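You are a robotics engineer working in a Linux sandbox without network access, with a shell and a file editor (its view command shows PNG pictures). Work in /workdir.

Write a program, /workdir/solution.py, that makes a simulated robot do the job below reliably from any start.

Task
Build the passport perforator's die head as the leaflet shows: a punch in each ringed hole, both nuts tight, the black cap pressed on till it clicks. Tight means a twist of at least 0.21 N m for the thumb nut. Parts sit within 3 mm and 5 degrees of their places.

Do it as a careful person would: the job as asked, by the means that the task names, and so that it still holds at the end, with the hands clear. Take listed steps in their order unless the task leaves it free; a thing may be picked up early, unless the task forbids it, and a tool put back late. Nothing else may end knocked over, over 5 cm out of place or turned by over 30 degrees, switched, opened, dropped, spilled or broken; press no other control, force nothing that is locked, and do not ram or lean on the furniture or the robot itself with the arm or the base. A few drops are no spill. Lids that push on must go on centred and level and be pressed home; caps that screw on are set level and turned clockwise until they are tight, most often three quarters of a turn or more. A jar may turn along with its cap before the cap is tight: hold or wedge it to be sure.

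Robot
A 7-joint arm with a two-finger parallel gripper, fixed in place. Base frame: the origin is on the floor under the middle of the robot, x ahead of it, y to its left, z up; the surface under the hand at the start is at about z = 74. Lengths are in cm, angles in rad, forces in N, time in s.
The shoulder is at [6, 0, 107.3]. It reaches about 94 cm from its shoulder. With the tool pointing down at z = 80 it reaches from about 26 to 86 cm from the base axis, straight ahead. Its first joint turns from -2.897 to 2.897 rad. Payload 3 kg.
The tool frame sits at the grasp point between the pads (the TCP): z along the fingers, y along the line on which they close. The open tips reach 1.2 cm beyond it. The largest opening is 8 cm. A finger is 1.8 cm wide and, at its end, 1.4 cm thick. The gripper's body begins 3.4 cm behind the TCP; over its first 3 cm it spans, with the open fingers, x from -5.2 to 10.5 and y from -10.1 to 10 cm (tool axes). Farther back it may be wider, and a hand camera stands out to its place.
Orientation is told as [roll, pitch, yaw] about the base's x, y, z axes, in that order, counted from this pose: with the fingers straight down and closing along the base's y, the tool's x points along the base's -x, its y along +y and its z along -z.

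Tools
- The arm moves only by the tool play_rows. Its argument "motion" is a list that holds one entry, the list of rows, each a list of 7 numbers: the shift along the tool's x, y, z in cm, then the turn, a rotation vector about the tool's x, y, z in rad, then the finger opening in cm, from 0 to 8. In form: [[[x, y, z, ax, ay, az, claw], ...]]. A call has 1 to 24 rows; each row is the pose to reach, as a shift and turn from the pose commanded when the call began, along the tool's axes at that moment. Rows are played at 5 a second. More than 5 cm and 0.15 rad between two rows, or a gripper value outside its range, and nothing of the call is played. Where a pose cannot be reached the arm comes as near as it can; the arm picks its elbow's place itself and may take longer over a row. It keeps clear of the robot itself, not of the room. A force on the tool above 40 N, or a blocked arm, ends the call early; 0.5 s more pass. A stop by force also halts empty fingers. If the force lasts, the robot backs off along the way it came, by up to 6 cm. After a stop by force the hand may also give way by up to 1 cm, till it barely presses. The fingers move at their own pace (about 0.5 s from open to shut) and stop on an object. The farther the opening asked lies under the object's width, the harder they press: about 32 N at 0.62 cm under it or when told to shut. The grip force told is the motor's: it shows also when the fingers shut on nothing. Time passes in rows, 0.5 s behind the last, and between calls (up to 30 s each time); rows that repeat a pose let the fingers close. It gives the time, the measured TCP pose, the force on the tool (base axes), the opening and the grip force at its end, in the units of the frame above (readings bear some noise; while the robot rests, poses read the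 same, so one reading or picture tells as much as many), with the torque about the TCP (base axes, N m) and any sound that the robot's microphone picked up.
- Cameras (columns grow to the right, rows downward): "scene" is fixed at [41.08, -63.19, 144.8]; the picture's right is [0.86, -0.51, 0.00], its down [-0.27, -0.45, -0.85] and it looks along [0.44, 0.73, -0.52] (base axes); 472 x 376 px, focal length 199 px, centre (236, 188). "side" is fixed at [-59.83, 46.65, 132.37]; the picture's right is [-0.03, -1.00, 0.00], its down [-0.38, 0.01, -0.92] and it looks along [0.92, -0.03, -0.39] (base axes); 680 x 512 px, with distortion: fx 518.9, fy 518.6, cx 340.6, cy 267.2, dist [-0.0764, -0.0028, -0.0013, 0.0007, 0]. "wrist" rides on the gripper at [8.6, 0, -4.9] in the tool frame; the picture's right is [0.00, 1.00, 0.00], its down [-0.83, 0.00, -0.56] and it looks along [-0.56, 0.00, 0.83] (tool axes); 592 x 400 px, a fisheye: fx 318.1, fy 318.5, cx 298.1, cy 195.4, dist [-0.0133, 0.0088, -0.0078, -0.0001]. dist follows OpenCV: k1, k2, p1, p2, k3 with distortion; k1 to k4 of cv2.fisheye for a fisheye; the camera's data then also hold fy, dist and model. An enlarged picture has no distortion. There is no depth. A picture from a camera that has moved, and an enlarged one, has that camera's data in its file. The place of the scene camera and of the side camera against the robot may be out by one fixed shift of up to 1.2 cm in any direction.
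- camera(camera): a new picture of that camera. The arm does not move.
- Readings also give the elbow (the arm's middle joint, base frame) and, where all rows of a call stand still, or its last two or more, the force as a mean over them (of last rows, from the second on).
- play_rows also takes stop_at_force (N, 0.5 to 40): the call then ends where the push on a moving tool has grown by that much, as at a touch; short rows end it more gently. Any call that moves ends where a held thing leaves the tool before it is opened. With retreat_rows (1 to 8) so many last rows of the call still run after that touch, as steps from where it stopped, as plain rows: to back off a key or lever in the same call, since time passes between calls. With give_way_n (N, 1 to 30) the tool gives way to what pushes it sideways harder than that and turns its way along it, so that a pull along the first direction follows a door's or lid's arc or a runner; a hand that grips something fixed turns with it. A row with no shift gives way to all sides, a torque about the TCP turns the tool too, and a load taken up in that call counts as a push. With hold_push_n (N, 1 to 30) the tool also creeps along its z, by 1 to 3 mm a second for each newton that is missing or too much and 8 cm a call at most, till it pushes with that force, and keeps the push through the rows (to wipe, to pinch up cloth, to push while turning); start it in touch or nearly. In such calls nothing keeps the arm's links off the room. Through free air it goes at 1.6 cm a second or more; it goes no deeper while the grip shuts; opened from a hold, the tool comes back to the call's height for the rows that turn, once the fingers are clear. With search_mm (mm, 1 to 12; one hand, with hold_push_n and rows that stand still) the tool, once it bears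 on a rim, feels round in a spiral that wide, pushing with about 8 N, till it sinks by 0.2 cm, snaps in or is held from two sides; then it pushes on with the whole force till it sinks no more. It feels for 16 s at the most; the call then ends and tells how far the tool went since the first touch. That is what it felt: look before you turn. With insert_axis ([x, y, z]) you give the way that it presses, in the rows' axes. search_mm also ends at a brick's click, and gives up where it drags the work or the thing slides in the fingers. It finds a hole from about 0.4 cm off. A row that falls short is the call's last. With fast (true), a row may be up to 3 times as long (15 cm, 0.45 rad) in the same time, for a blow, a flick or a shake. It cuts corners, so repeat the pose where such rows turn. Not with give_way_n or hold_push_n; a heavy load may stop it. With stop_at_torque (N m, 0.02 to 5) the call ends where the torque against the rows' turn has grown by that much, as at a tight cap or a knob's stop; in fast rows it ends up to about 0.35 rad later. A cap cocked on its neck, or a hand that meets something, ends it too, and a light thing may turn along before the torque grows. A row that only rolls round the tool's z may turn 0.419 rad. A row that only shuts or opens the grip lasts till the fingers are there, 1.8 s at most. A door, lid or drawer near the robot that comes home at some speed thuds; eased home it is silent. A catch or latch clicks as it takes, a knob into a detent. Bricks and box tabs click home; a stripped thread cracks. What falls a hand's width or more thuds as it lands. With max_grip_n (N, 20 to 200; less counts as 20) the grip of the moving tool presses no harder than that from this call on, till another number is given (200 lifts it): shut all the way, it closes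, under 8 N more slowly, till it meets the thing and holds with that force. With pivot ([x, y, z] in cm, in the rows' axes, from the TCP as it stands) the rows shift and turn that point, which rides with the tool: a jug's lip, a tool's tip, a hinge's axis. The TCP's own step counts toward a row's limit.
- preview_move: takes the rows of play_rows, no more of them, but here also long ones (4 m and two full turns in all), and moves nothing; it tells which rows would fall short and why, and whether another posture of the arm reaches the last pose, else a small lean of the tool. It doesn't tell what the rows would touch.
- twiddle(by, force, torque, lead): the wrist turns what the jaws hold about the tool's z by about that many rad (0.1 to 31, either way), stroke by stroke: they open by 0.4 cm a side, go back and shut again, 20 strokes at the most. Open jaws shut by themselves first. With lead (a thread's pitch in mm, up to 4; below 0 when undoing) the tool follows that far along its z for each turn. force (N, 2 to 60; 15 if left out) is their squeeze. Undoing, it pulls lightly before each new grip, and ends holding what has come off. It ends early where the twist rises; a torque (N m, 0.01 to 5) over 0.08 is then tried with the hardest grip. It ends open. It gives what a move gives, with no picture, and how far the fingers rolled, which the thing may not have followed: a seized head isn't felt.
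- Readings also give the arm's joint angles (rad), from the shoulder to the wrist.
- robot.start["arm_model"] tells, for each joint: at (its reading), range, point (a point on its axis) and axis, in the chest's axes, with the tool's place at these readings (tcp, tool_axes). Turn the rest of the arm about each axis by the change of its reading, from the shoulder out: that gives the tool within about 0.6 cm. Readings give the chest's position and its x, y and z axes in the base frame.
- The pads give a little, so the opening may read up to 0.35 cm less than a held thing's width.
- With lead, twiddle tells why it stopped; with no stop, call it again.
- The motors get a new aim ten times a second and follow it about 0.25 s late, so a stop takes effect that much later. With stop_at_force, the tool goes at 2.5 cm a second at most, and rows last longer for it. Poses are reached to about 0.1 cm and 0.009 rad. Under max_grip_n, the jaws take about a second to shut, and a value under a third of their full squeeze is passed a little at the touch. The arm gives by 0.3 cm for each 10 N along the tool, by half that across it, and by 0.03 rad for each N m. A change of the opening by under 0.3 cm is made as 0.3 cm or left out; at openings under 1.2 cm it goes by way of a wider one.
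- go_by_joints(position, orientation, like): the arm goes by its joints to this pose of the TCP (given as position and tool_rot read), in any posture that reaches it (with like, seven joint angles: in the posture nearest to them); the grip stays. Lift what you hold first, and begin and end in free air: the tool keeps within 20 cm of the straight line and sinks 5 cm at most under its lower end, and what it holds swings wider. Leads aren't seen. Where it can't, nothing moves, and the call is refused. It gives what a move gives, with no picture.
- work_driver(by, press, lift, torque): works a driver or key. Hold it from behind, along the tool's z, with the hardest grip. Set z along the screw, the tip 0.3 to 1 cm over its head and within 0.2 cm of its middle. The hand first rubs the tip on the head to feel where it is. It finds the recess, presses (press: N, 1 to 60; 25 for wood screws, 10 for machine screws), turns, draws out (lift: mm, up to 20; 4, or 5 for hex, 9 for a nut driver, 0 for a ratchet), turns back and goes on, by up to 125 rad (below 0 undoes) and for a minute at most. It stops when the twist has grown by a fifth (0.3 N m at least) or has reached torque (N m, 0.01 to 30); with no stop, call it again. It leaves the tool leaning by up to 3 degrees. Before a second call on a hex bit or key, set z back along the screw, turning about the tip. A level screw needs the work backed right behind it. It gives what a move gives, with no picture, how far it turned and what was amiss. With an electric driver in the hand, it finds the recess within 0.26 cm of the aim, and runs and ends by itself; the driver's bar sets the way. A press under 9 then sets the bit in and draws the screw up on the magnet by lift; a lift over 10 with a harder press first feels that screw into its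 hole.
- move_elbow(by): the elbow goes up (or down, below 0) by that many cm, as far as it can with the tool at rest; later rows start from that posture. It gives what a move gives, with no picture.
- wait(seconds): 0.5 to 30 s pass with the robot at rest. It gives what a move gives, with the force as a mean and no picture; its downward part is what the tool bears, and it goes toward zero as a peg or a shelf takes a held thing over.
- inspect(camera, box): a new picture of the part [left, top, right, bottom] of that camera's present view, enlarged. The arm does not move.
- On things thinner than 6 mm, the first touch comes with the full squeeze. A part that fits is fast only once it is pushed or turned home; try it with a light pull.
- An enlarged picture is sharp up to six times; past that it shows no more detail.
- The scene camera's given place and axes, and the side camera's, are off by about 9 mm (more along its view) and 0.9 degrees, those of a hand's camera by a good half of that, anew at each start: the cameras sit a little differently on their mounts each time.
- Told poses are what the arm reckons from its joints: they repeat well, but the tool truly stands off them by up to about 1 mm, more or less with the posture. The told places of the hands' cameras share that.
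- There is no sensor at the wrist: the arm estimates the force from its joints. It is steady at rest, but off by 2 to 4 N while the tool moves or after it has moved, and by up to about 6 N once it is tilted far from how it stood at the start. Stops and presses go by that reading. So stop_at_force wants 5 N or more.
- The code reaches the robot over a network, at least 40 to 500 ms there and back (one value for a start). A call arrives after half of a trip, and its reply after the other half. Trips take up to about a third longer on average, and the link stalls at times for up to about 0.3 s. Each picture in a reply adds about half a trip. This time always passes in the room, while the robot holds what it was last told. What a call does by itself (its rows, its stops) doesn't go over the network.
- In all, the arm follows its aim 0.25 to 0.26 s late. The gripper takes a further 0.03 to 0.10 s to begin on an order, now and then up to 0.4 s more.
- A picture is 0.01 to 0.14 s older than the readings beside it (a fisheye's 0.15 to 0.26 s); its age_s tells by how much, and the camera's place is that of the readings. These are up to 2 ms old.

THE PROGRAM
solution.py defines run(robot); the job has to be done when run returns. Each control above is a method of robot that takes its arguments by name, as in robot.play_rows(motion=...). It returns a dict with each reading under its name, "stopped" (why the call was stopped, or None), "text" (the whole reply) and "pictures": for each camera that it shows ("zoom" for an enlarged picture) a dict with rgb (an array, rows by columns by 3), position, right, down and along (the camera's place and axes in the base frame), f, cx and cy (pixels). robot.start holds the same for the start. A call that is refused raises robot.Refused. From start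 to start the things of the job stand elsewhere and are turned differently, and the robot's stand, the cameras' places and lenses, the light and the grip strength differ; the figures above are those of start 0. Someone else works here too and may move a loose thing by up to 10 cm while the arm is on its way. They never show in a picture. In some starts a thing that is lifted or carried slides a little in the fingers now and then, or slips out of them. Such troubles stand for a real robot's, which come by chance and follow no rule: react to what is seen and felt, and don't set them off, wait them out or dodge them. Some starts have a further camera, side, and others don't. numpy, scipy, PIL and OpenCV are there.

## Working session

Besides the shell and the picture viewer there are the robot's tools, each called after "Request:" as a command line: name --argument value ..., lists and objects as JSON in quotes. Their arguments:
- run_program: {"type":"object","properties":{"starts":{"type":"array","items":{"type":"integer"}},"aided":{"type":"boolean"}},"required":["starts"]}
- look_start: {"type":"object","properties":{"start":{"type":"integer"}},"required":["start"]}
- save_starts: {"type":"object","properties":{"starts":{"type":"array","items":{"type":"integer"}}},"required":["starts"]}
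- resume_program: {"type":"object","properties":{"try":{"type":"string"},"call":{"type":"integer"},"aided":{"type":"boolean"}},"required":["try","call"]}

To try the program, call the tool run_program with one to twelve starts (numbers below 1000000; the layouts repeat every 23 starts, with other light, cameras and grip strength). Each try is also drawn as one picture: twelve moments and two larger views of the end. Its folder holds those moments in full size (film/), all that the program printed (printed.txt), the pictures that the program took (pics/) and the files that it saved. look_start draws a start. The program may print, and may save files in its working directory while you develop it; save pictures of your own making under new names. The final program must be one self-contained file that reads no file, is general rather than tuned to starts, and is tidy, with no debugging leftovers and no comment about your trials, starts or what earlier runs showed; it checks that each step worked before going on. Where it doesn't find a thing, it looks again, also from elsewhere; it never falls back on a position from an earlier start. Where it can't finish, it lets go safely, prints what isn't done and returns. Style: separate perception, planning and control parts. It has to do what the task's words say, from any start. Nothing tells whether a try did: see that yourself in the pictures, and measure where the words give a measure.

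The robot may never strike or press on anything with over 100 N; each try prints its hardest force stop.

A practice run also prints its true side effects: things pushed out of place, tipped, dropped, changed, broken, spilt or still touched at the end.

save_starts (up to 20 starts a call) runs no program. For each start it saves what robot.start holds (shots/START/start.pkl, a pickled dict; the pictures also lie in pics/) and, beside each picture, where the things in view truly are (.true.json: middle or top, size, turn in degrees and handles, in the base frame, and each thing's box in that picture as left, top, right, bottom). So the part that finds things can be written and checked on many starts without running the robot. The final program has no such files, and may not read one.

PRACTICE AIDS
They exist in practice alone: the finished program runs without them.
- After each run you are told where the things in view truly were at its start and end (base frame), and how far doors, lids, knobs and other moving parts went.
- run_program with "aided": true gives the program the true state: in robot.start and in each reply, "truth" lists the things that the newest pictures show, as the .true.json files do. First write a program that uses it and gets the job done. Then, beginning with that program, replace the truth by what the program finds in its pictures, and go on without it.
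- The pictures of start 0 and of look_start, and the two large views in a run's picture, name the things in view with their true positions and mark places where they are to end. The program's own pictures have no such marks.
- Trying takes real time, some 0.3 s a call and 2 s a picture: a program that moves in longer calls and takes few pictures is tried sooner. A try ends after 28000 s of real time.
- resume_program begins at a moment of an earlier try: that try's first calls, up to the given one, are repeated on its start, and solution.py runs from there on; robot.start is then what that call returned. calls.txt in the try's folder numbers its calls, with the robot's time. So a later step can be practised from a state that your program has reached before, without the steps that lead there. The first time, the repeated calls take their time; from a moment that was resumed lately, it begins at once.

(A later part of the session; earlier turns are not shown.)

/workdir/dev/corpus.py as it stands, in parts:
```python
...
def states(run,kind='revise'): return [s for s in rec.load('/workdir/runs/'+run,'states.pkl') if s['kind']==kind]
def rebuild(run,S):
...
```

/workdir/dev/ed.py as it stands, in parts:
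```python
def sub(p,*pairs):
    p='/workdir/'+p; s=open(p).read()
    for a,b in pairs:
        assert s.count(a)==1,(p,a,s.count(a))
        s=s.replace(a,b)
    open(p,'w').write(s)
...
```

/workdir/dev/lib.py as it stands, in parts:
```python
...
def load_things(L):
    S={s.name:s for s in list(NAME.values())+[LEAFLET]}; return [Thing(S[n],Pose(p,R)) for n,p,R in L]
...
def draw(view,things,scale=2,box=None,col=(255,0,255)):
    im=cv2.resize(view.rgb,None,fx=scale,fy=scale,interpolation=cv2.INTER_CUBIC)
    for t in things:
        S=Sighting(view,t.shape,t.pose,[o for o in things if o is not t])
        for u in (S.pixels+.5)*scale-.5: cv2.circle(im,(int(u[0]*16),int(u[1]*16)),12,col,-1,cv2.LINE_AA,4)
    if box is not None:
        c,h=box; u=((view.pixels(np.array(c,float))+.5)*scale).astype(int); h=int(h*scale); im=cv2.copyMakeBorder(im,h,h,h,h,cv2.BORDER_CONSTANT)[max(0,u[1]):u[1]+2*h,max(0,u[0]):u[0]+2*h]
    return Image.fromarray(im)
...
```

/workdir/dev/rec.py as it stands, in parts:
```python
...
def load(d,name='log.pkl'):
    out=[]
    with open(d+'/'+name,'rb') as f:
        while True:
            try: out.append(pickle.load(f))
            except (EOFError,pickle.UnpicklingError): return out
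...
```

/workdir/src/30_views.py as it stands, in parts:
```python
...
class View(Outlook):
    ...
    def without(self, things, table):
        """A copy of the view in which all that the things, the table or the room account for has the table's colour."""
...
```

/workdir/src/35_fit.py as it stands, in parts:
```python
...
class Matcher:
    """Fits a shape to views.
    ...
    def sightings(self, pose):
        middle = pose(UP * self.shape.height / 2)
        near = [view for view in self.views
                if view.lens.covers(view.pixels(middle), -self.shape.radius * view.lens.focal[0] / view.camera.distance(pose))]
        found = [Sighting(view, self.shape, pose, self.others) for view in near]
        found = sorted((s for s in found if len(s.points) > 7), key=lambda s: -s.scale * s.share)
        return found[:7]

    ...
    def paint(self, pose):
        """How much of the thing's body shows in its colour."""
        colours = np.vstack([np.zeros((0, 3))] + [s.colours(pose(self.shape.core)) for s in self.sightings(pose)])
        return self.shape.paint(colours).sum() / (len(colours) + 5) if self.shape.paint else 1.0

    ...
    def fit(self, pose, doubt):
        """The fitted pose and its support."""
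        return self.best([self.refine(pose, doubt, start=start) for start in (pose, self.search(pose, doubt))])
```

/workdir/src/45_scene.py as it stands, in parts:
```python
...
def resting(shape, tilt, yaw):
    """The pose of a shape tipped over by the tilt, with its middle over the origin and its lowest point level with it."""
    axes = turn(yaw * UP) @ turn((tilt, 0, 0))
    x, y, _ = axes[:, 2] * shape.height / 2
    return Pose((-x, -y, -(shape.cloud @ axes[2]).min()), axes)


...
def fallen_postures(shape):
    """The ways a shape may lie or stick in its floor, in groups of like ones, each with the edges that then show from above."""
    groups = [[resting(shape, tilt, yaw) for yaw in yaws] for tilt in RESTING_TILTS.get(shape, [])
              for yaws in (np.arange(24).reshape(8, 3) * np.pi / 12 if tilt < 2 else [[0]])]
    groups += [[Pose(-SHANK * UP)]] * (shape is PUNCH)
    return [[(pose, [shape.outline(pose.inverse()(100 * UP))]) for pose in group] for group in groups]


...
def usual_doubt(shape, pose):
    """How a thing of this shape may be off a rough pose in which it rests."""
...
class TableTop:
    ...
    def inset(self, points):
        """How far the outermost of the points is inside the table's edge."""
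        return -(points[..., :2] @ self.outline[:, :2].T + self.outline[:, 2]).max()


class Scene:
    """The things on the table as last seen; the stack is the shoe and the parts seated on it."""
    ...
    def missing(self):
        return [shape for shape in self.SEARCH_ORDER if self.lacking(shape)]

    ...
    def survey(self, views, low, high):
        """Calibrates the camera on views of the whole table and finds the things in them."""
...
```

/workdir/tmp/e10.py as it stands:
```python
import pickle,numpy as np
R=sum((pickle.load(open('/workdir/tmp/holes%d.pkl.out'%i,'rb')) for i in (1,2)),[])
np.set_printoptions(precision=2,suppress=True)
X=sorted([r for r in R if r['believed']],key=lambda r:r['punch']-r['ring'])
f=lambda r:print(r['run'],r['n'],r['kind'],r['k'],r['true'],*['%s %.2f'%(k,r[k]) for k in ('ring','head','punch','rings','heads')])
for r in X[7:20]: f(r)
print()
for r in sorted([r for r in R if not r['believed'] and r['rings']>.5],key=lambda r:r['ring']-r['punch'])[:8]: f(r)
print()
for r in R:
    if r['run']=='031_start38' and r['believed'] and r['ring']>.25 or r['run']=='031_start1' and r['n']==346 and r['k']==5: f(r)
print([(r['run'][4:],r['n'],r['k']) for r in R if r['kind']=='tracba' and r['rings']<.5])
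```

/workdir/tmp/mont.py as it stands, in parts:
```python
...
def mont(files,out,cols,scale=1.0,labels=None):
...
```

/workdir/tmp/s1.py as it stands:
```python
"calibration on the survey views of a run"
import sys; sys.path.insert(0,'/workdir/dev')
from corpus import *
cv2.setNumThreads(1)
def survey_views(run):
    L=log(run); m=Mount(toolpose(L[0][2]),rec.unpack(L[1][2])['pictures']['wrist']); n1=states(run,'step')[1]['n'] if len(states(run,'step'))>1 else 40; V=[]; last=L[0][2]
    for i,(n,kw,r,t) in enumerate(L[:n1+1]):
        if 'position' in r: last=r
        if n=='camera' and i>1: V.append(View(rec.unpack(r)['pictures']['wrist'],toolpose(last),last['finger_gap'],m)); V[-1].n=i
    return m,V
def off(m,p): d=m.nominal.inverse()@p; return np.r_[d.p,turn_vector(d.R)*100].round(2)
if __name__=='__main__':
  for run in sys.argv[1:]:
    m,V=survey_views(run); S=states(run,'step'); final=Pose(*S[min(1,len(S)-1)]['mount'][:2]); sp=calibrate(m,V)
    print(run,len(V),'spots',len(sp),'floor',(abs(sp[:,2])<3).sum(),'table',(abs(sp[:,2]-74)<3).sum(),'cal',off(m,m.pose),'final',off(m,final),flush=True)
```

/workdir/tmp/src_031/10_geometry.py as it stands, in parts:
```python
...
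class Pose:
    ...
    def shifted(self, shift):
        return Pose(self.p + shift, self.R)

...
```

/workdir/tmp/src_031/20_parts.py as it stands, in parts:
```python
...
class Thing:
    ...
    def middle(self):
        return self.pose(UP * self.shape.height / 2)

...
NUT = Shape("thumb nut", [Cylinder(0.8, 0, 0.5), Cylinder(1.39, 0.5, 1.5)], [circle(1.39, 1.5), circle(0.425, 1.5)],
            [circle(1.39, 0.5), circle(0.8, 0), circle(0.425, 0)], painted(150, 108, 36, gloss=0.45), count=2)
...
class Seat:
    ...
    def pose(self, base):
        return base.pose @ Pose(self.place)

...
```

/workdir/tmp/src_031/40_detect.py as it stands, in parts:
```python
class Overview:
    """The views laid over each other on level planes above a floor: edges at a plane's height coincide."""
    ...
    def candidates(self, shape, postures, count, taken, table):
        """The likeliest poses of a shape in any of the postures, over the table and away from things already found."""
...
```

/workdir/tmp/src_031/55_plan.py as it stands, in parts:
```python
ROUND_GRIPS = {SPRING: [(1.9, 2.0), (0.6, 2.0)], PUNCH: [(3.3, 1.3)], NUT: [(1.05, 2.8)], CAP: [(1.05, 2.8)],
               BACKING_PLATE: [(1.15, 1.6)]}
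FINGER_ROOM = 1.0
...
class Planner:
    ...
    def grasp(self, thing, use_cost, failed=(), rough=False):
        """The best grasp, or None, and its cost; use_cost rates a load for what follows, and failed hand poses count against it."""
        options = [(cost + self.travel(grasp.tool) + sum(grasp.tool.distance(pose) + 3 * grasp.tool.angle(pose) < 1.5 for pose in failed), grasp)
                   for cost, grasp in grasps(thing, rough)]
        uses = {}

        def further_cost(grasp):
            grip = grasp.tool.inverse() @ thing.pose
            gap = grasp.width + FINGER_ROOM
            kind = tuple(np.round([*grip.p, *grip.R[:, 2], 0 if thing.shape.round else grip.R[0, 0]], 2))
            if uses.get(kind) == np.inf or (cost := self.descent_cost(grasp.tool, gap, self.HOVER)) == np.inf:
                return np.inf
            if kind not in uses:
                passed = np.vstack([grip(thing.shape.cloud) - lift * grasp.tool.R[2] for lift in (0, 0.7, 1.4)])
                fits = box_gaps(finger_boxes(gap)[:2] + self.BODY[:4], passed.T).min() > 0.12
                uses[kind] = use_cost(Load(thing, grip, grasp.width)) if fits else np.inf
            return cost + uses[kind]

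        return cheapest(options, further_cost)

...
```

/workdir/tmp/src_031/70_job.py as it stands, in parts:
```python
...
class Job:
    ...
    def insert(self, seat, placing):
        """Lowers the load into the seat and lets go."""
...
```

```bash
cd /workdir; export OMP_NUM_THREADS=1 OPENBLAS_NUM_THREADS=1; python tmp/e10.py | cut -c1-150 | head -30; cat > tmp/s3.py <<'E'
"survey offline on the views of a run"
import sys; sys.path.insert(0,'/workdir/tmp')
from s1 import *
for run in sys.argv[1:]:
    m,V=survey_views(run); S=Scene(); t0=time.time(); S.survey(V,(-25,-85),(115,110))
    print(run,len(V),'%.0fs'%(time.time()-t0),'missing',[x.name for x in S.missing()],off(m,m.pose))
    for t in S.things: print('  ',t.shape.name,t.pose.p,'%.2f'%t.pose.tilt)
E
python tmp/s3.py 031_start17; cat dev/corpus.py; cat tmp/c8.py
```

```text
031_start2 339 tracba 5 False ring 0.66 head 0.27 punch 0.25 rings 1.00 heads 1.00
030_start35 276 tracba 2 None ring 0.45 head 0.23 punch 0.12 rings 1.00 heads 1.00
031_start1 354 tracba 5 False ring 0.34 head 0.07 punch 0.07 rings 1.00 heads 1.00
030_start36 182 tracpu 1 None ring 0.00 head 0.00 punch -0.06 rings 0.00 heads 0.00
030_start30 241 tracpu 1 None ring 0.00 head 0.00 punch -0.05 rings 0.00 heads 0.00
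031_start2 244 tracpu 1 True ring 0.00 head 0.00 punch -0.03 rings 0.00 heads 0.00
031_start5 219 locapu 2 True ring 0.17 head 0.23 punch 0.14 rings 1.00 heads 1.00
030_start37 220 locapu 1 None ring 0.02 head 0.00 punch 0.00 rings 0.32 heads 0.00
030_start37 229 tracpu 0 None ring 0.00 head 0.00 punch -0.02 rings 0.00 heads 0.00
030_start34 264 locapu 0 None ring 0.27 head 0.30 punch 0.26 rings 0.26 heads 0.36
031_start2 186 tracpu 0 True ring 0.04 head 0.00 punch 0.03 rings 0.32 heads 0.00
030_start34 220 tracpu 3 None ring 0.20 head 0.00 punch 0.19 rings 0.62 heads 0.00
030_start33 216 tracpu 0 None ring 0.00 head 0.00 punch -0.00 rings 0.00 heads 0.00

031_start38 305 tracba 4 True ring 0.24 head 0.64 punch 0.55 rings 1.00 heads 1.00
031_start38 326 tracba 4 True ring 0.33 head 0.66 punch 0.54 rings 1.00 heads 1.00
031_start38 367 tracba 4 True ring 0.35 head 0.62 punch 0.52 rings 1.00 heads 1.00
031_start6 135 locapu 7 False ring 0.32 head -0.02 punch 0.28 rings 1.00 heads 0.91
030_start37 143 tracpu 6 None ring 0.17 head 0.10 punch 0.09 rings 1.00 heads 1.00
030_start31 125 tracpu 7 None ring 0.21 head 0.15 punch 0.11 rings 1.00 heads 1.00
031_start34 172 locapu 6 False ring 0.35 head 0.06 punch 0.24 rings 0.88 heads 0.59
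031_start34 172 locapu 7 False ring 0.38 head 0.13 punch 0.24 rings 0.74 heads 0.55

031_start1 346 locapu 5 False ring 0.00 head 0.00 punch 0.00 rings 0.00 heads 0.00
031_start38 304 tracba 4 True ring 0.30 head 0.61 punch 0.52 rings 1.00 heads 1.00
031_start38 325 tracba 4 True ring 0.31 head 0.67 punch 0.56 rings 1.00 heads 1.00
031_start38 366 tracba 4 True ring 0.34 head 0.65 punch 0.54 rings 1.00 heads 1.00
031_start38 389 tracba 4 True ring 0.32 head 0.64 punch 0.51 rings 1.00 heads 1.00
[('start30', 258, 0), ('start30', 258, 3), ('start30', 258, 6), ('start31', 265, 0), ('start31', 265, 3), ('start31', 265, 6), ('start32', 293, 1), ('
031_start17 19 37s missing [] [ 0.01  0.46 -0.26  0.7   0.37 -0.31]
   die shoe [35.004 51.721 74.   ] 0.00
   punch block [56.975 39.122 74.   ] 0.00
   spring [44.155 29.852 74.   ] 0.00
   spring [43.075 20.048 74.   ] 0.00
   cap [39.203 33.622 74.   ] 0.00
   leaflet [34.233 68.775 74.   ] 0.52
   punch holder [20.155 44.811 74.1  ] 0.02
   backing plate [ 1.959 76.431 75.141] 0.12
   die plate [10.066 56.819 74.863] 0.15
   plate rest [ 5.856 67.356 74.   ] 0.00
   thumb nut [29.032 40.686 74.   ] 0.00
   thumb nut [31.608 31.572 74.   ] 0.00
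   punch [40.595 39.74  74.   ] 0.00
   punch [55.037 24.348 74.   ] 0.00
   punch [61.698 28.192 74.   ] 0.00
   punch [50.541 26.037 74.   ] 0.00
   punch [73.937 35.705 74.   ] 0.00
   punch [40.248 56.449 74.   ] 0.00
   punch [21.572 69.174 74.   ] 0.00
   punch [59.126 45.922 74.   ] 0.00
"revise states of earlier tries as offline cases"
from lib import *
_L={}
def log(run):
    if run not in _L: _L.clear(); _L[run]=rec.load('/workdir/runs/'+run)
    return _L[run]
def states(run,kind='revise'): return [s for s in rec.load('/workdir/runs/'+run,'states.pkl') if s['kind']==kind]
def rebuild(run,S):
    L=log(run); m=Mount(toolpose(L[0][2]),rec.unpack(L[1][2])['pictures']['wrist']); m.pose=Pose(*S['mount'][:2]); m.balance=S['mount'][2]
    sc=Scene(); sc.things=load_things(S['things']); sc.seated=[sc.things[i] for i in S['seated']]; sc.table=TableTop.__new__(TableTop); vars(sc.table).update(S['table'])
    if 'cloud' not in S['table']:
        g=np.stack(np.meshgrid(*[np.arange(a,b,.4) for a,b in zip(sc.table.low,sc.table.high)]),-1).reshape(-1,2); g=g[(g@sc.table.outline[:,:2].T+sc.table.outline[:,2]).max(1)<0]; g=np.vstack([g[ConvexHull(g).vertices],g[::11]]); sc.table.cloud=np.c_[g,np.full(len(g),TABLE)]
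    load=None
    if S['load']: t,p,R,w=S['load']; load=Load(load_things([t])[0],Pose(p,R),w); sc.held=[load.thing]
    V=[]; T=[]
    for c in S.get('views',[]):
        last=[r for n,kw,r,t in L[:c] if 'position' in r][-1]; V.append(View(list(rec.unpack(L[c][2])['pictures'].values())[0],toolpose(last),last['finger_gap'],m,load))
        for x in L[c][2].get('truth') or []:
            if not any(y['name']==x['name'] and np.linalg.norm(np.subtract(y['centre'],x['centre']))<.3 for y in T): T.append(x)
    return sc,V,T,m
def unknown(sc,T):
    "true things that the scene doesn't have"
    return [x for x in T if x['name'] in NAME and NAME[x['name']] is not SHOE and not any(np.linalg.norm(t.middle-x['centre'])<.6 for t in sc.all(NAME[x['name']]))]
"revise at given states: RUN:n"
import sys; sys.path.insert(0,'/workdir/dev')
from corpus import *
G={}; _ac=Scene.accept
def ac(self,shape,rated):
    G['out']+=[(r,Thing(shape,p)) for p,r in rated]; _ac(self,shape,rated)
Scene.accept=ac
for a in sys.argv[1:]:
    run,n=a.split(':'); S=next(s for s in states(run) if s['n']==int(n)); sc,V,T,m=rebuild(run,S); G['out']=[]; old=list(sc.things); t0=time.time(); sc.revise(V,S['centre'],S['radius'])
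    f=lambda t:'%s t%.1f z%.1f e%s'%(t.shape.name,t.pose.tilt,t.middle[2]-74,'?' if err(t,T) is None else '%.1f'%np.linalg.norm(err(t,T)))
    print(a,'%.0fs'%(time.time()-t0),'new',[f(t) for t in sc.things if t not in old],'missing',[s.name for s in sc.missing()],'| top',['%.2f %s'%(r,f(t)) for r,t in sorted(G['out'],key=lambda x:-x[0])[:5]])
```

```bash
cd /workdir; export OMP_NUM_THREADS=1 OPENBLAS_NUM_THREADS=1; cat tmp/f1.py; cat dev/wrap.py
```

```text
"forces when the fingers open on the backing plate"
import sys,glob,re; sys.path.insert(0,'/workdir/dev')
from lib import *
import rec
for d in sorted(glob.glob('/workdir/runs/0[23]*')):
    try: L=rec.load(d)
    except Exception as e: continue
    prev=None
    for i,(n,kw,r,t) in enumerate(L):
        if not isinstance(r,dict) or 'position' not in r: continue
        if n=='play_rows' and prev and len(kw['motion'][0])==1 and 1.45<prev['finger_gap']<1.66 and kw['motion'][0][0][6]>2 and prev['position'][2]>82:
            T=toolpose(prev); tips=min(T(b.corners())[:,2].min() for b in finger_boxes(1.6)[:2]); tips2=min(T(b.corners())[:,2].min() for b in finger_boxes(2.6)[:2]); m=re.search(r'mean force: (.*)',r['text'])
            print(d[14:],i,'tips %.2f %.2f'%(tips-81.5,tips2-81.5),np.round(hand_angles(T.R)[1:],2),'Fz',prev['ft_force'][2],'mean',m and m.group(1),'dz %.2f'%(r['position'][2]-prev['position'][2]),'STOP' if r.get('stopped') else '')
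        prev=r

# ---------------- dev wrapper (not part of the final program) ----------------
import sys as _sys, time as _time, traceback as _tb, pickle as _pk, json as _js, os as _os
_sys.path.insert(0,'/workdir/dev')
import rec as _rec
np.set_printoptions(precision=2,suppress=True,linewidth=250)
cv2.setNumThreads(1)
_C=_js.load(open('/workdir/dev/cfg.json')); _C={**_C,**_C.get(_os.getcwd().split('start')[-1],{})}; _rng=np.random.default_rng(abs(hash(_os.getcwd()))%2**31)
_T=open('trace.txt','w'); _S={'r':None,'t':0,'depth':0,'fits':open('fits.pkl','wb'),'states':open('states.pkl','wb'),'drop':None,'prints':0,'drops':0}
_N={'stack':'die shoe','punch':'die punch','spring':'urethane spring','cap':'strike cap','plate rest':'die plate rest'}
_SH={s.name:s for s in (SHOE,BLOCK,REST,LEAFLET,*PLATES,SPRING,NUT,CAP,PUNCH)}
def _f(x):
    if isinstance(x,Pose): return '%s/%s'%(x.p,np.array(hand_angles(x.R)) if x.R[2,2]<-.3 else turn_vector(x.R))
    if isinstance(x,Thing): return '%s@%s'%(x.shape.name,x.pose.p)+('T%.2f'%x.pose.tilt if x.pose.tilt>.05 else '')
    if isinstance(x,Seat): return '%s%s'%(x.shape.name,np.array(x.place))
    if isinstance(x,Placing): return 'drop %.2f %s'%(x.drop,_f(x.goal))
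    if isinstance(x,Grasp): return 'w%.1f %s'%(x.width,_f(x.tool))
    if isinstance(x,float): return '%.2f'%x
    if isinstance(x,list): return '%dv'%len(x) if x and isinstance(x[0],View) else ''
    if callable(x): return '.'
    return str(x)[:60]
def _log(*a): print('%4d %6.1f'%(_S['r'].n,_S['r'].time),' '*_S['depth'],*a,file=_T,flush=True)
def _wrap(cls,name,pre=True,post=None):
    f=getattr(cls,name)
    def g(self,*a,**k):
        if pre: _log('>',name,*map(_f,a))
        _S['depth']+=1
        try: r=f(self,*a,**k)
        except Mishap as e:
            if not getattr(e,'seen',0): e.seen=1; _log('MISHAP',*e.args)
            raise
        finally: _S['depth']-=1
        if post: post(self,r,*a,**k)
        return r
    setattr(cls,name,g)
def _truth(shape,pose):
    mid=pose(UP*(4.5 if shape.height>8 else shape.height/2))
    c=[mid-x['centre'] for x in (_S['r'].truth or []) if x['name']==_N.get(shape.name,shape.name)]
    return min(c,key=np.linalg.norm) if c else ''
_fit=Matcher.fit
def _fit2(self,pose,doubt):
    p,r=_fit(self,pose,doubt); f=_sys._getframe(1); caller=f.f_code.co_name
    if caller=='<listcomp>': caller=f.f_back.f_code.co_name
    if caller in('locate','still_there','track_stack','track_load'):
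        _log({'still_there':'chk','track_load':'load'}.get(caller,'fit'),self.shape.name,'%.2f'%r,'d',p.p-pose.p,turn_vector(p.R@pose.R.T),'err',_truth(self.shape,p))
        _pk.dump(dict(n=_S['r'].n,caller=caller,shape=self.shape.name,views=[v.n for v in self.views],prior=(pose.p,pose.R),pose=(p.p,p.R),doubt=doubt,axes=self.axes,rating=r,others=[(t.shape.name,t.pose.p,t.pose.R) for t in self.others],mount=(self.views[0].mount.pose.p,self.views[0].mount.pose.R,self.views[0].mount.balance)),_S['fits']); _S['fits'].flush()
    return p,r
Matcher.fit=_fit2
_vi=View.__init__
def _vi2(self,*a): _vi(self,*a); self.n=_S['r'].n
View.__init__=_vi2
def _tt(t): return (t.shape.name,t.pose.p,t.pose.R)
def _dump(kind,**k):
    j=_S['job']; sc=j.scene; m=j.eye.mount; L=j.arm.load
    _pk.dump(dict(k,kind=kind,n=_S['r'].n,things=[_tt(t) for t in sc.things],seated=[sc.things.index(t) for t in sc.seated],table=sc.table and dict(vars(sc.table)),mount=(m.pose.p,m.pose.R,m.balance),
        load=L and (_tt(L.thing),L.grip.p,L.grip.R,L.width),claw=j.arm.claw,aim=(j.arm.aim.p,j.arm.aim.R),middle=j.hand.middle_bearing,step=_S.get('step',0)),_S['states']); _S['states'].flush()
_rv=Scene.revise
def _rv2(self,views,centre,radius):
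    _dump('revise',views=[v.n for v in views],centre=centre,radius=radius); old=list(self.things); _rv(self,views,centre,radius)
    _log('revised: gone',*[_f(t) for t in old if t not in self.things],'| new',*['%s err %s'%(_f(t),_truth(t.shape,t.pose)) for t in self.things if t not in old],'| missing',[s.name for s in self.missing()])
    for s in self.parts_missing(): _log('   truth',[(x['centre'],x['tilt']) for x in (_S['r'].truth or []) if x['name']==_N.get(s.name,s.name) and not any(np.linalg.norm(t.middle-x['centre'])<.6 for t in self.all(s))])
Scene.revise=_rv2
def _scene(self,r,*a,**k): _log('scene',len(self.things),'missing',[s.name for s in self.missing()],*[_f(t) for t in self.things])
def _arm_drop(s,r,thing,*a,**k):
    if r and _rng.random()<_C.get('drop',{}).get(thing.shape.name,0) and _S['drops']<_C.get('most',99) and _S.get('last')!=_S['step']: _S['drop']=_rng.uniform(*_C.get('range',(0,1.2)))
_play=Arm.play
def _play2(self,path,claw=None,**k):
    if _S['drop'] is not None and self.load and _sys._getframe(1).f_code.co_name=='go':
        u,_S['drop']=_S['drop'],None; _S['drops']+=1; _S['last']=_S['step']; n=min(len(path)-1,int(u*len(path))); a=max(0,n-12)
        if a: _play(self,path[:a])
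        P=(path+[path[-1]]*4)[a:n+3]; steps=[self.aim.inverse()@p for p in P]
        self.read(self.robot.play_rows(motion=[[np.r_[s.p,turn_vector(s.R),0 if i<n-a else self.load.width+1.2].tolist() for i,s in enumerate(steps)]])); self.aim=self.pose
        _log('DROP',self.load.thing.shape.name,'u %.2f'%u,_f(path[n])); self.read(self.robot.play_rows(motion=[[[0]*7]])); raise Mishap('dropped on purpose')
    return _play(self,path,claw,**k)
Arm.play=_play2
for _n in('fill','run_down','tighten','press_cap','confirm','insert','strokes','make_room'): _wrap(Job,_n)
_wrap(Scene,'check_top',pre=False,post=lambda s,r,*a:r or _log('EMPTY SEAT'))
_wrap(Job,'sight',post=lambda s,r,*a:_log('=',_f(r),'grip',_f(s.arm.load.grip)))
_wrap(Job,'gauge',pre=False,post=lambda s,r,*a:_log('gauge %.2f'%r))
_wrap(Job,'fetch',pre=False); _wrap(Handler,'pick',post=_arm_drop)
for _n in('take','drag_free','set_aside','recover','look_round','release','search_table'): _wrap(Handler,_n)
_wrap(Handler,'go',pre=False,post=lambda s,r,*a:_log('went',_f(s.arm.pose),'e',s.arm.pose.p-a[0].p,'q',np.array(s.arm.joints)[[2,3,4,6]]))
_wrap(Scene,'survey',pre=False,post=_scene); _wrap(Scene,'find_stack')
_wrap(Arm,'feel',pre=False,post=lambda s,r,*a:_log('feel e',s.pose.p-a[0].p,(s.stopped or '')[:50]))
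_wrap(Arm,'line_up',pre=False,post=lambda s,r,*a:_log('lined',s.pose.p-a[0].p,turn_vector(s.pose.R@a[0].R.T)*10))
_wrap(Arm,'swing',pre=False,post=lambda s,r,*a:_log('swung') if _S['r'].n>45 else 0)
_wrap(Scene,'move_stack',pre=False,post=lambda s,r,*a:_log('stack',a[0].shape.name,a[1].p,'%.3f'%a[1].yaw,'err',_truth(a[0].shape,a[1])))
_wrap(Arm,'wipe',post=lambda s,r,*a:_log('wiped',_f(s.pose),s.stopped)); _wrap(Arm,'wiggle'); _wrap(Arm,'set_fingers',pre=False,post=lambda s,r,*a:_log('fingers',a[0],s.gap))
_wrap(Arm,'twiddle',pre=False,post=lambda s,r,*a,**k:_log('twiddle',s.stopped))
_rc=Handler.recover
def _rc2(self,place): _dump('recover',place=place); _S['drop']=None; return _rc(self,place)
Handler.recover=_rc2
_ps=Job.persist
def _steal(j):
    sc=j.scene; things,seated=list(sc.things),list(sc.seated); p=sc.top(); p=p[_rng.integers(len(p))]; keep=p.pose
    try:
        if j.hand.pick(p,lambda L:0):
            to=j.base(HOLDER).pose((_rng.uniform(-4,4),_rng.uniform(-1,1),0))-keep.p; _S['drop']=None
            j.arm.move(j.arm.aim.shifted((to[0],to[1],-1.6))); j.arm.load=None; j.arm.set_fingers(3.0); j.arm.move(j.arm.aim.raised(5)); _log('DROP stolen punch')
    except Mishap: j.arm.load=None; j.arm.set_fingers(3.0); j.arm.move(j.arm.aim.raised(5)); _log('DROP stolen punch slipped')
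    p.pose=keep; sc.things,sc.seated,sc.held=things,seated,[]
def _ps2(self,step):
    if _S.get('step',0)>=_C.get('stop',99): raise Mishap('dev stop')
    if _S.get('step',0) in _C.get('steal',()): _steal(self)
    _dump('step'); _ps(self,step); _S['step']=_S.get('step',0)+1
Job.persist=_ps2
def _restore(j,st):
    sc=j.scene; T=lambda n,p,R:Thing(_SH[n],Pose(p,R)); sc.things=[T(*t) for t in st['things']]; sc.seated=[sc.things[i] for i in st['seated']]
    sc.table=TableTop.__new__(TableTop); vars(sc.table).update(st['table']); m=j.eye.mount; m.pose=Pose(*st['mount'][:2]); m.balance=st['mount'][2]
    j.arm.claw=st['claw']; j.arm.aim=Pose(*st['aim']); j.hand.middle_bearing=st['middle']; _S['step']=st['step']; rest=j.steps()[st['step']:]; j.steps=lambda:rest
    if st['load']: t,p,R,w=st['load']; j.arm.load=Load(T(*t),Pose(p,R),w); sc.held=[j.arm.load.thing]
    if st['kind']=='recover': j.hand.recover(st['place'])
def run(robot):
    _S['r']=r=_rec.Rec(robot); t=_time.time(); c=_time.process_time()
    try:
        st=None
        if _C.get('resume'):
            d='/workdir/runs/'+_C['resume']; st=[s for s in _rec.load(d,'states.pkl') if s['n']==_C['call'] and s['kind']!='revise'][0]
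            r.start={**_pk.load(open(d+'/log.pkl','rb'))[2],**{k:v for k,v in r.start.items() if k!='arm_model'}}
        _S['job']=j=Job(r)
        if st: _restore(j,st)
        j.run()
    except Exception: print(_tb.format_exc()[-900:])
    print('calls %d sim %.0f real %.0f cpu %.0f drops %d'%(r.n,r.time,_time.time()-t,_time.process_time()-c,_S['drops']),'MB',__import__('resource').getrusage(0).ru_maxrss//1024)
```

```bash
cd /workdir; export OMP_NUM_THREADS=1 OPENBLAS_NUM_THREADS=1; python - <<'E'
import sys; sys.path.insert(0,'dev')
from ed import sub,between
sub('src/55_plan.py',
('BACKING_PLATE: [(1.15, 1.6)]}','BACKING_PLATE: [(1.33, 1.6)]}'),
('''        uses = {}

''','''        uses, least_gap = {}, 0.12 if thing.shape.round else 0.25

'''),
('passed.T).min() > 0.12','passed.T).min() > least_gap'))
E
python tmp/c8.py 031_start38:414 031_start38:462 031_start38:531 031_start38:687 | cut -c1-330; grep -n "MISHAP\|truth\|revised\|search" runs/031_start38/trace.txt | cut -c1-220 | head -30
```

```text
031_start38:414 2s new [] missing ['thumb nut'] | top ['0.25 thumb nut t0.0 z0.8 e0.8']
031_start38:462 17s new [] missing ['thumb nut'] | top ['0.20 thumb nut t0.0 z0.8 e0.7', '0.10 thumb nut t0.0 z0.8 e0.9']
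031_start38:531 14s new [] missing ['thumb nut'] | top ['0.27 thumb nut t0.0 z0.8 e0.7', '0.17 thumb nut t0.0 z0.8 e1.0']
031_start38:687 14s new ['thumb nut t0.0 z0.8 e0.8'] missing [] | top ['0.28 thumb nut t0.0 z0.8 e0.8']
98:  95  180.4     MISHAP things have moved round the punch holder
113: 105  200.2    revised: gone punch holder@[39.12 24.83 73.97] | new punch holder@[33.74 31.15 74.01] err [-0.06  0.05  0.01] | missing []
346: 250  461.7     MISHAP the punch slipped out of the fingers
357: 260  478.4    revised: gone | new punch@[51.29 18.89 74.3 ]T1.45 err [ 0.   -0.02  0.03] | missing []
423: 306  580.0      MISHAP the backing plate slipped out of the fingers
434: 316  599.3    revised: gone | new backing plate@[38.16 26.36 73.94] err [-0.03 -0.03 -0.09] punch@[45.88 33.89 77.05] err [-0.12 -0.01 -0.05] | missing []
459: 330  644.6    MISHAP a part has left its seat
470: 340  664.9    revised: gone | new punch@[46.06 34.2  77.01]T0.08 err [ 0.01  0.15 -0.1 ] | missing []
520: 371  730.1    MISHAP a part has left its seat
530: 380  748.5    revised: gone | new punch@[46.19 33.88 76.99]T0.05 err [-0.01  0.06 -0.11] | missing []
564: 402  799.2     MISHAP the thumb nut slipped out of the fingers
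574: 414  822.0    revised: gone | new | missing ['thumb nut']
575: 414  822.0       truth [([85.0, -20.5, 75.4], 94)]
586: 424  845.9    revised: gone | new | missing ['thumb nut']
587: 424  845.9       truth [([85.0, -20.5, 75.4], 94)]
588: 424  845.9   > search_table
615: 462  896.1    revised: gone | new | missing ['thumb nut']
616: 462  896.1       truth [([85.0, -20.5, 75.4], 94)]
647: 483  947.5    MISHAP no loose thumb nut is in sight
658: 493  965.9    revised: gone | new | missing ['thumb nut']
659: 493  965.9       truth [([85.0, -20.5, 75.4], 94)]
660: 493  965.9   > search_table
686: 531 1016.2    revised: gone | new | missing ['thumb nut']
687: 531 1016.2       truth [([85.0, -20.5, 75.4], 94)]
689: 531 1016.2    MISHAP no loose thumb nut is in sight
701: 545 1060.1    revised: gone | new | missing ['thumb nut']
702: 545 1060.1       truth [([85.0, -20.5, 75.4], 94)]
703: 545 1060.1   > search_table
729: 583 1111.7    revised: gone | new | missing ['thumb nut']
730: 583 1111.7       truth [([85.0, -20.5, 75.4], 94)]
```

```bash
cd /workdir; export OMP_NUM_THREADS=1 OPENBLAS_NUM_THREADS=1; sed -n '560,575p;788,830p' runs/031_start38/trace.txt | cut -c1-200; cat dev/pics.py
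```

```text
 398  791.2     fit thumb nut 0.73 d [-0.09 -0.06  0.  ] [0. 0. 0.] err [-0.03  0.    0.05]
 398  791.2     > take thumb nut@[ 80.87 -11.3   74.  ] w2.8 [ 80.87 -11.3   75.45]/[0.26 0.   0.  ]
 400  796.5      feel e [ 0.01 -0.02 -0.02] 
 401  797.6      fingers 0.0 2.72
 402  799.2     MISHAP the thumb nut slipped out of the fingers
 402  799.2  > recover None
 403  800.2   fingers 1.0 1.01
 404  801.3   > look_round [ 80.87 -11.32  81.5 ]
 406  807.8     swung
 406  807.8    went [80.82 -9.05 93.67]/[-1.55  0.24  0.  ] e [-0.    0.07 -0.02] q [0.02 1.15 0.24 1.28]
 408  811.9    went [ 76.84 -10.7   93.44]/[-0.15  0.15  0.  ] e [-0.02  0.01  0.06] q [ 0.13  1.25 -0.09  0.05]
 410  816.0    went [ 80.19 -14.41  93.59]/[1.35 0.19 0.  ] e [ 0.   -0.04  0.03] q [ 0.27  1.17 -0.42 -1.32]
 413  822.0     swung
 413  822.0    went [ 79.35 -10.83  93.77]/[ 2.85  0.45 -0.  ] e [-0.02  0.04  0.01] q [-0.02  1.77 -0.13 -2.88]
 414  822.0    revised: gone | new | missing ['thumb nut']
 414  822.0       truth [([85.0, -20.5, 75.4], 94)]
 649 1254.3       truth [([85.0, -20.5, 75.4], 94)]
 649 1254.3   > search_table
 651 1266.1    went [ 44.27  32.16 104.52]/[ 1.7  0.3 -0. ] e [ 0.03 -0.03  0.02] q [-0.12  2.13 -0.25 -0.81]
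 652 1268.9    swung
 654 1270.6    swung
 656 1273.0    swung
 658 1274.7    swung
 660 1276.4    swung
 662 1278.9    swung
 664 1282.4    swung
 666 1284.4    swung
 668 1286.8    swung
 670 1288.4    swung
 672 1290.3    swung
 674 1291.9    swung
 676 1296.0    swung
 678 1298.7    swung
 680 1300.4    swung
 682 1302.2    swung
 684 1304.6    swung
 686 1307.0    swung
 687 1307.0    fit stack 0.56 d [-0.03  0.03 -0.11] [ 0.  0. -0.] err [-0.04  0.04 -0.11]
 687 1307.0    stack die shoe [47.36 34.95 73.89] 2.204 err [-0.04  0.04 -0.11]
 687 1307.0     chk thumb nut 0.68 d [-0.02  0.02  0.  ] [-0.01  0.01  0.  ] err [-0.1   0.02 -0.12]
 687 1307.0    fit punch block 0.79 d [-0.01  0.03  0.  ] [0. 0. 0.] err 
 687 1307.0    fit cap 0.78 d [-0.02 -0.01  0.  ] [0. 0. 0.] err [-0.03 -0.02  0.05]
 687 1307.0    fit plate rest 0.72 d [-0.03 -0.    0.  ] [ 0.  0. -0.] err 
 687 1307.0    revised: gone | new thumb nut@[ 85.03 -20.88  74.  ] err [ 0.03 -0.38 -0.65] | missing []
 687 1307.0  > fill thumb nut[7.   0.   8.25]
 687 1307.0    > pick thumb nut@[ 85.03 -20.88  74.  ] .
 689 1333.6     went [ 85.4  -20.09  81.16]/[ 2.89  0.13 -0.  ] e [ 0.42  0.78 -0.29] q [-0.39  0.81  0.43 -3.27]
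 690 1333.6     fit thumb nut 0.21 d [-0.01  0.02  0.  ] [0. 0. 0.] err [ 0.02 -0.36 -0.65]
 690 1333.6     MISHAP things have moved round the thumb nut
 690 1333.6  > recover [ 85.03 -20.88  74.75]
 691 1335.7   > look_round [ 85.03 -20.88  74.75]
 693 1339.9     swung
 693 1339.9    went [ 83.66 -20.2   93.8 ]/[2.74 0.45 0.  ] e [0.07 0.07 0.04] q [-0.01  1.45 -0.12 -2.9 ]
 695 1344.2    went [ 77.23 -22.11  96.49]/[1.24 0.2  0.  ] e [-0.02 -0.06 -0.07] q [-0.32  1.23  0.03 -1.53]
 698 1350.1     swung
 698 1350.1    went [ 74.41 -18.11  96.41]/[-0.26  0.15 -0.  ] e [ 0.07 -0.05  0.03] q [0.   1.29 0.   0.  ]
 700 1354.2    went [ 78.35 -16.91  96.69]/[-1.66  0.25  0.  ] e [-0.1 -0.  -0. ] q [-0.13  1.2   0.36  1.23]
 701 1354.2    fit thumb nut 0.19 d [ 0.09 -0.01  0.  ] [0. 0. 0.] err [ 0.12 -0.39 -0.65]
 701 1354.2    revised: gone thumb nut@[ 85.03 -20.88  74.  ] | new | missing ['thumb nut']
"pics.py RUN:call ... [scale]: plain montage -> tmp/a.png"
import sys; sys.path.insert(0,'/workdir/dev')
from lib import *
A=[a for a in sys.argv[1:] if ':' in a]; sc=float(sys.argv[-1]) if ':' not in sys.argv[-1] else 1; ims=[]
for a in A:
    r,c=a.split(':'); L=rec.load('/workdir/runs/'+r); c=next(k for k in range(int(c),0,-1) if L[k][2].get("pictures")); ims.append(Image.fromarray(list(rec.unpack(L[c][2])['pictures'].values())[0]['rgb']))
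mont(ims,'/workdir/tmp/a.png',2 if len(ims)<5 else 3,sc,A)
```

```bash
cd /workdir; export OMP_NUM_THREADS=1 OPENBLAS_NUM_THREADS=1; cat > tmp/c9.py <<'E'
import sys; sys.path.insert(0,'/workdir/dev')
from corpus import *
run='031_start38'; ims=[]
for n in (414,701):
    S=next(s for s in states(run) if s['n']==n); sc,V,T,m=rebuild(run,S); c=np.array([85,-20.5,75.4])
    print('inset',sc.table.inset(c),sc.table.low,sc.table.high,[x for x in T if x['name']=='thumb nut'][:1])
    for v in V:
        ims.append(draw(v,[],2,(c,60)))
    W=[v.without(sc.things,sc.table) for v in V]
    ims+= [draw(v,[],2,(c,60)) for v in W]
    M=Matcher(NUT,V,sc.things); N=Matcher(NUT,W,sc.things)
    best=sorted([(M.fit(resting(NUT,np.pi/2,y).shifted((85,-20.5,74)),usual_doubt(NUT,resting(NUT,np.pi/2,y)))+(y,)) for y in np.arange(24)*np.pi/12],key=lambda f:-f[1])[:3]
    print([(round(s,2),round(y,2),round(N.paint(p),2)) for p,s,y in best])
    low,high=np.maximum(c[:2]-30,sc.table.low),np.minimum(c[:2]+30,sc.table.high); O=Overview(W,low,high)
    for P in fallen_postures(NUT):
        C=O.candidates(NUT,P,3,sc.things,sc.table); print([(Thing(NUT,p).middle.round(1).tolist(),round(N.paint(p),2)) for p in C])
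mont(ims,'/workdir/tmp/a.png',4,1)
E
python tmp/c9.py | cut -c1-260
```

```text
inset -0.06821028660108652 [ -8.127 -29.931] [109.273  98.469] [{'name': 'thumb nut', 'centre': [85.0, -20.5, 75.4], 'size': [2.8, 2.8, 1.5], 'yaw': -176.0, 'tilt': 94, 'foot_top_z': [73.4, 77.4]}]
[(np.float64(0.4), np.float64(0.0), np.float64(0.0)), (np.float64(0.4), np.float64(0.52), np.float64(0.0)), (np.float64(0.4), np.float64(0.26), np.float64(0.0))]
[]
[]
[]
[]
[]
[]
[]
[]
[]
inset -0.06821028660108652 [ -8.127 -29.931] [109.273  98.469] [{'name': 'thumb nut', 'centre': [85.0, -20.5, 75.4], 'size': [2.8, 2.8, 1.5], 'yaw': -176.0, 'tilt': 94, 'foot_top_z': [73.4, 77.4]}]
[(np.float64(0.25), np.float64(6.02), np.float64(0.04)), (np.float64(0.25), np.float64(0.0), np.float64(0.04)), (np.float64(0.24), np.float64(0.26), np.float64(0.04))]
[]
[]
[]
[]
[]
[]
[]
[]
[]
```

View /workdir/tmp/a.png

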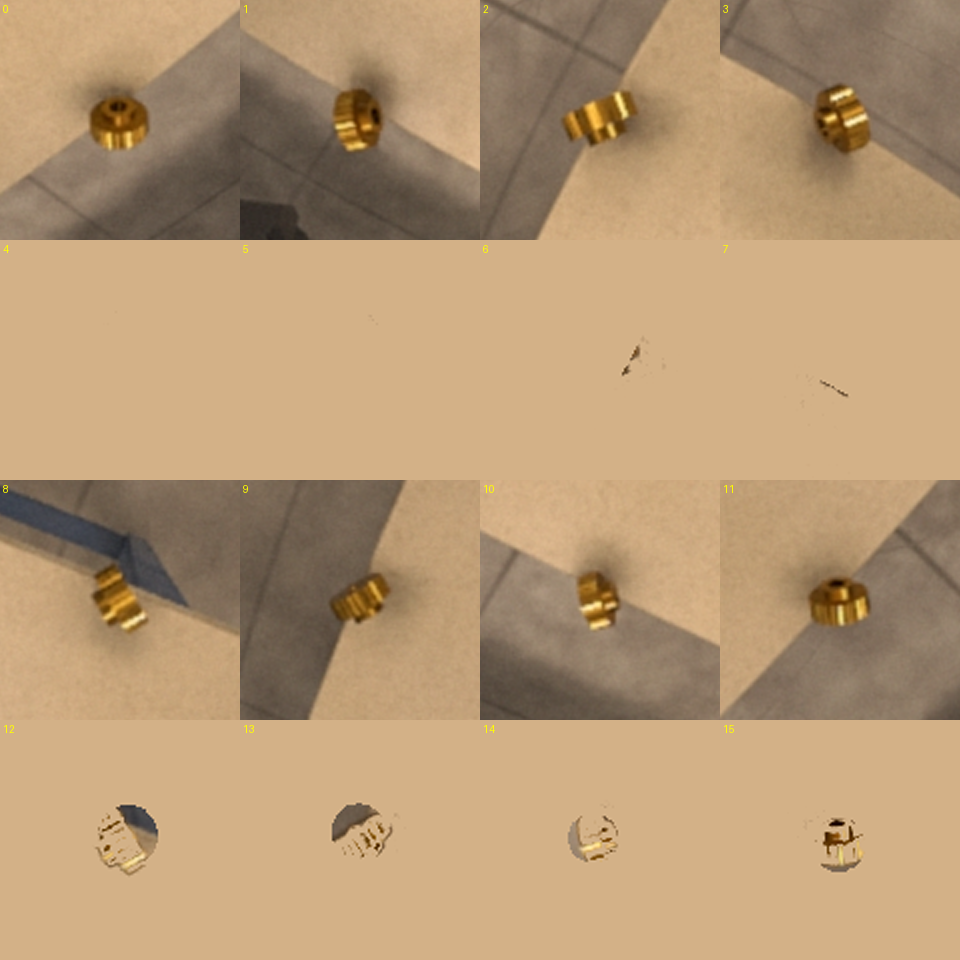

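```bash
cd /workdir; export OMP_NUM_THREADS=1 OPENBLAS_NUM_THREADS=1; cat > tmp/g1.py <<'E'
"seated non-punch checks: share and support"
import sys,glob; sys.path.insert(0,'/workdir/dev')
from corpus import *
out=[]
for d in sorted(glob.glob('/workdir/runs/031_*')):
    run=d.split('/')[-1]
    for F in rec.load(d,'fits.pkl'):
        if F['caller']=='still_there' and F['prior'][0][2]>75.7 and F['rating']<.33:
            st=[s for s in rec.load(d,'states.pkl') if s['n']<=F['n']][-1]
            sc,V,T,m=rebuild(run,{**st,'views':F['views'],'mount':F['mount'],'load':None}); t=load_things([(F['shape'],*F['prior'])])[0]
            S=Matcher(t.shape,V,load_things(F['others'])).sightings(t.pose); out.append((F['rating'],run,F['n'],F['shape'],[round(s.share,2) for s in S],[len(s.points) for s in S]))
for o in sorted(out)[:16]: print('%.2f'%o[0],*o[1:])
E
python tmp/g1.py | sed 's/np.float64//g'; python dev/pics.py 031_start2:80 1.3
```

```text
0.13 031_start2 80 spring [(0.9), (0.9)] [89, 89]
```

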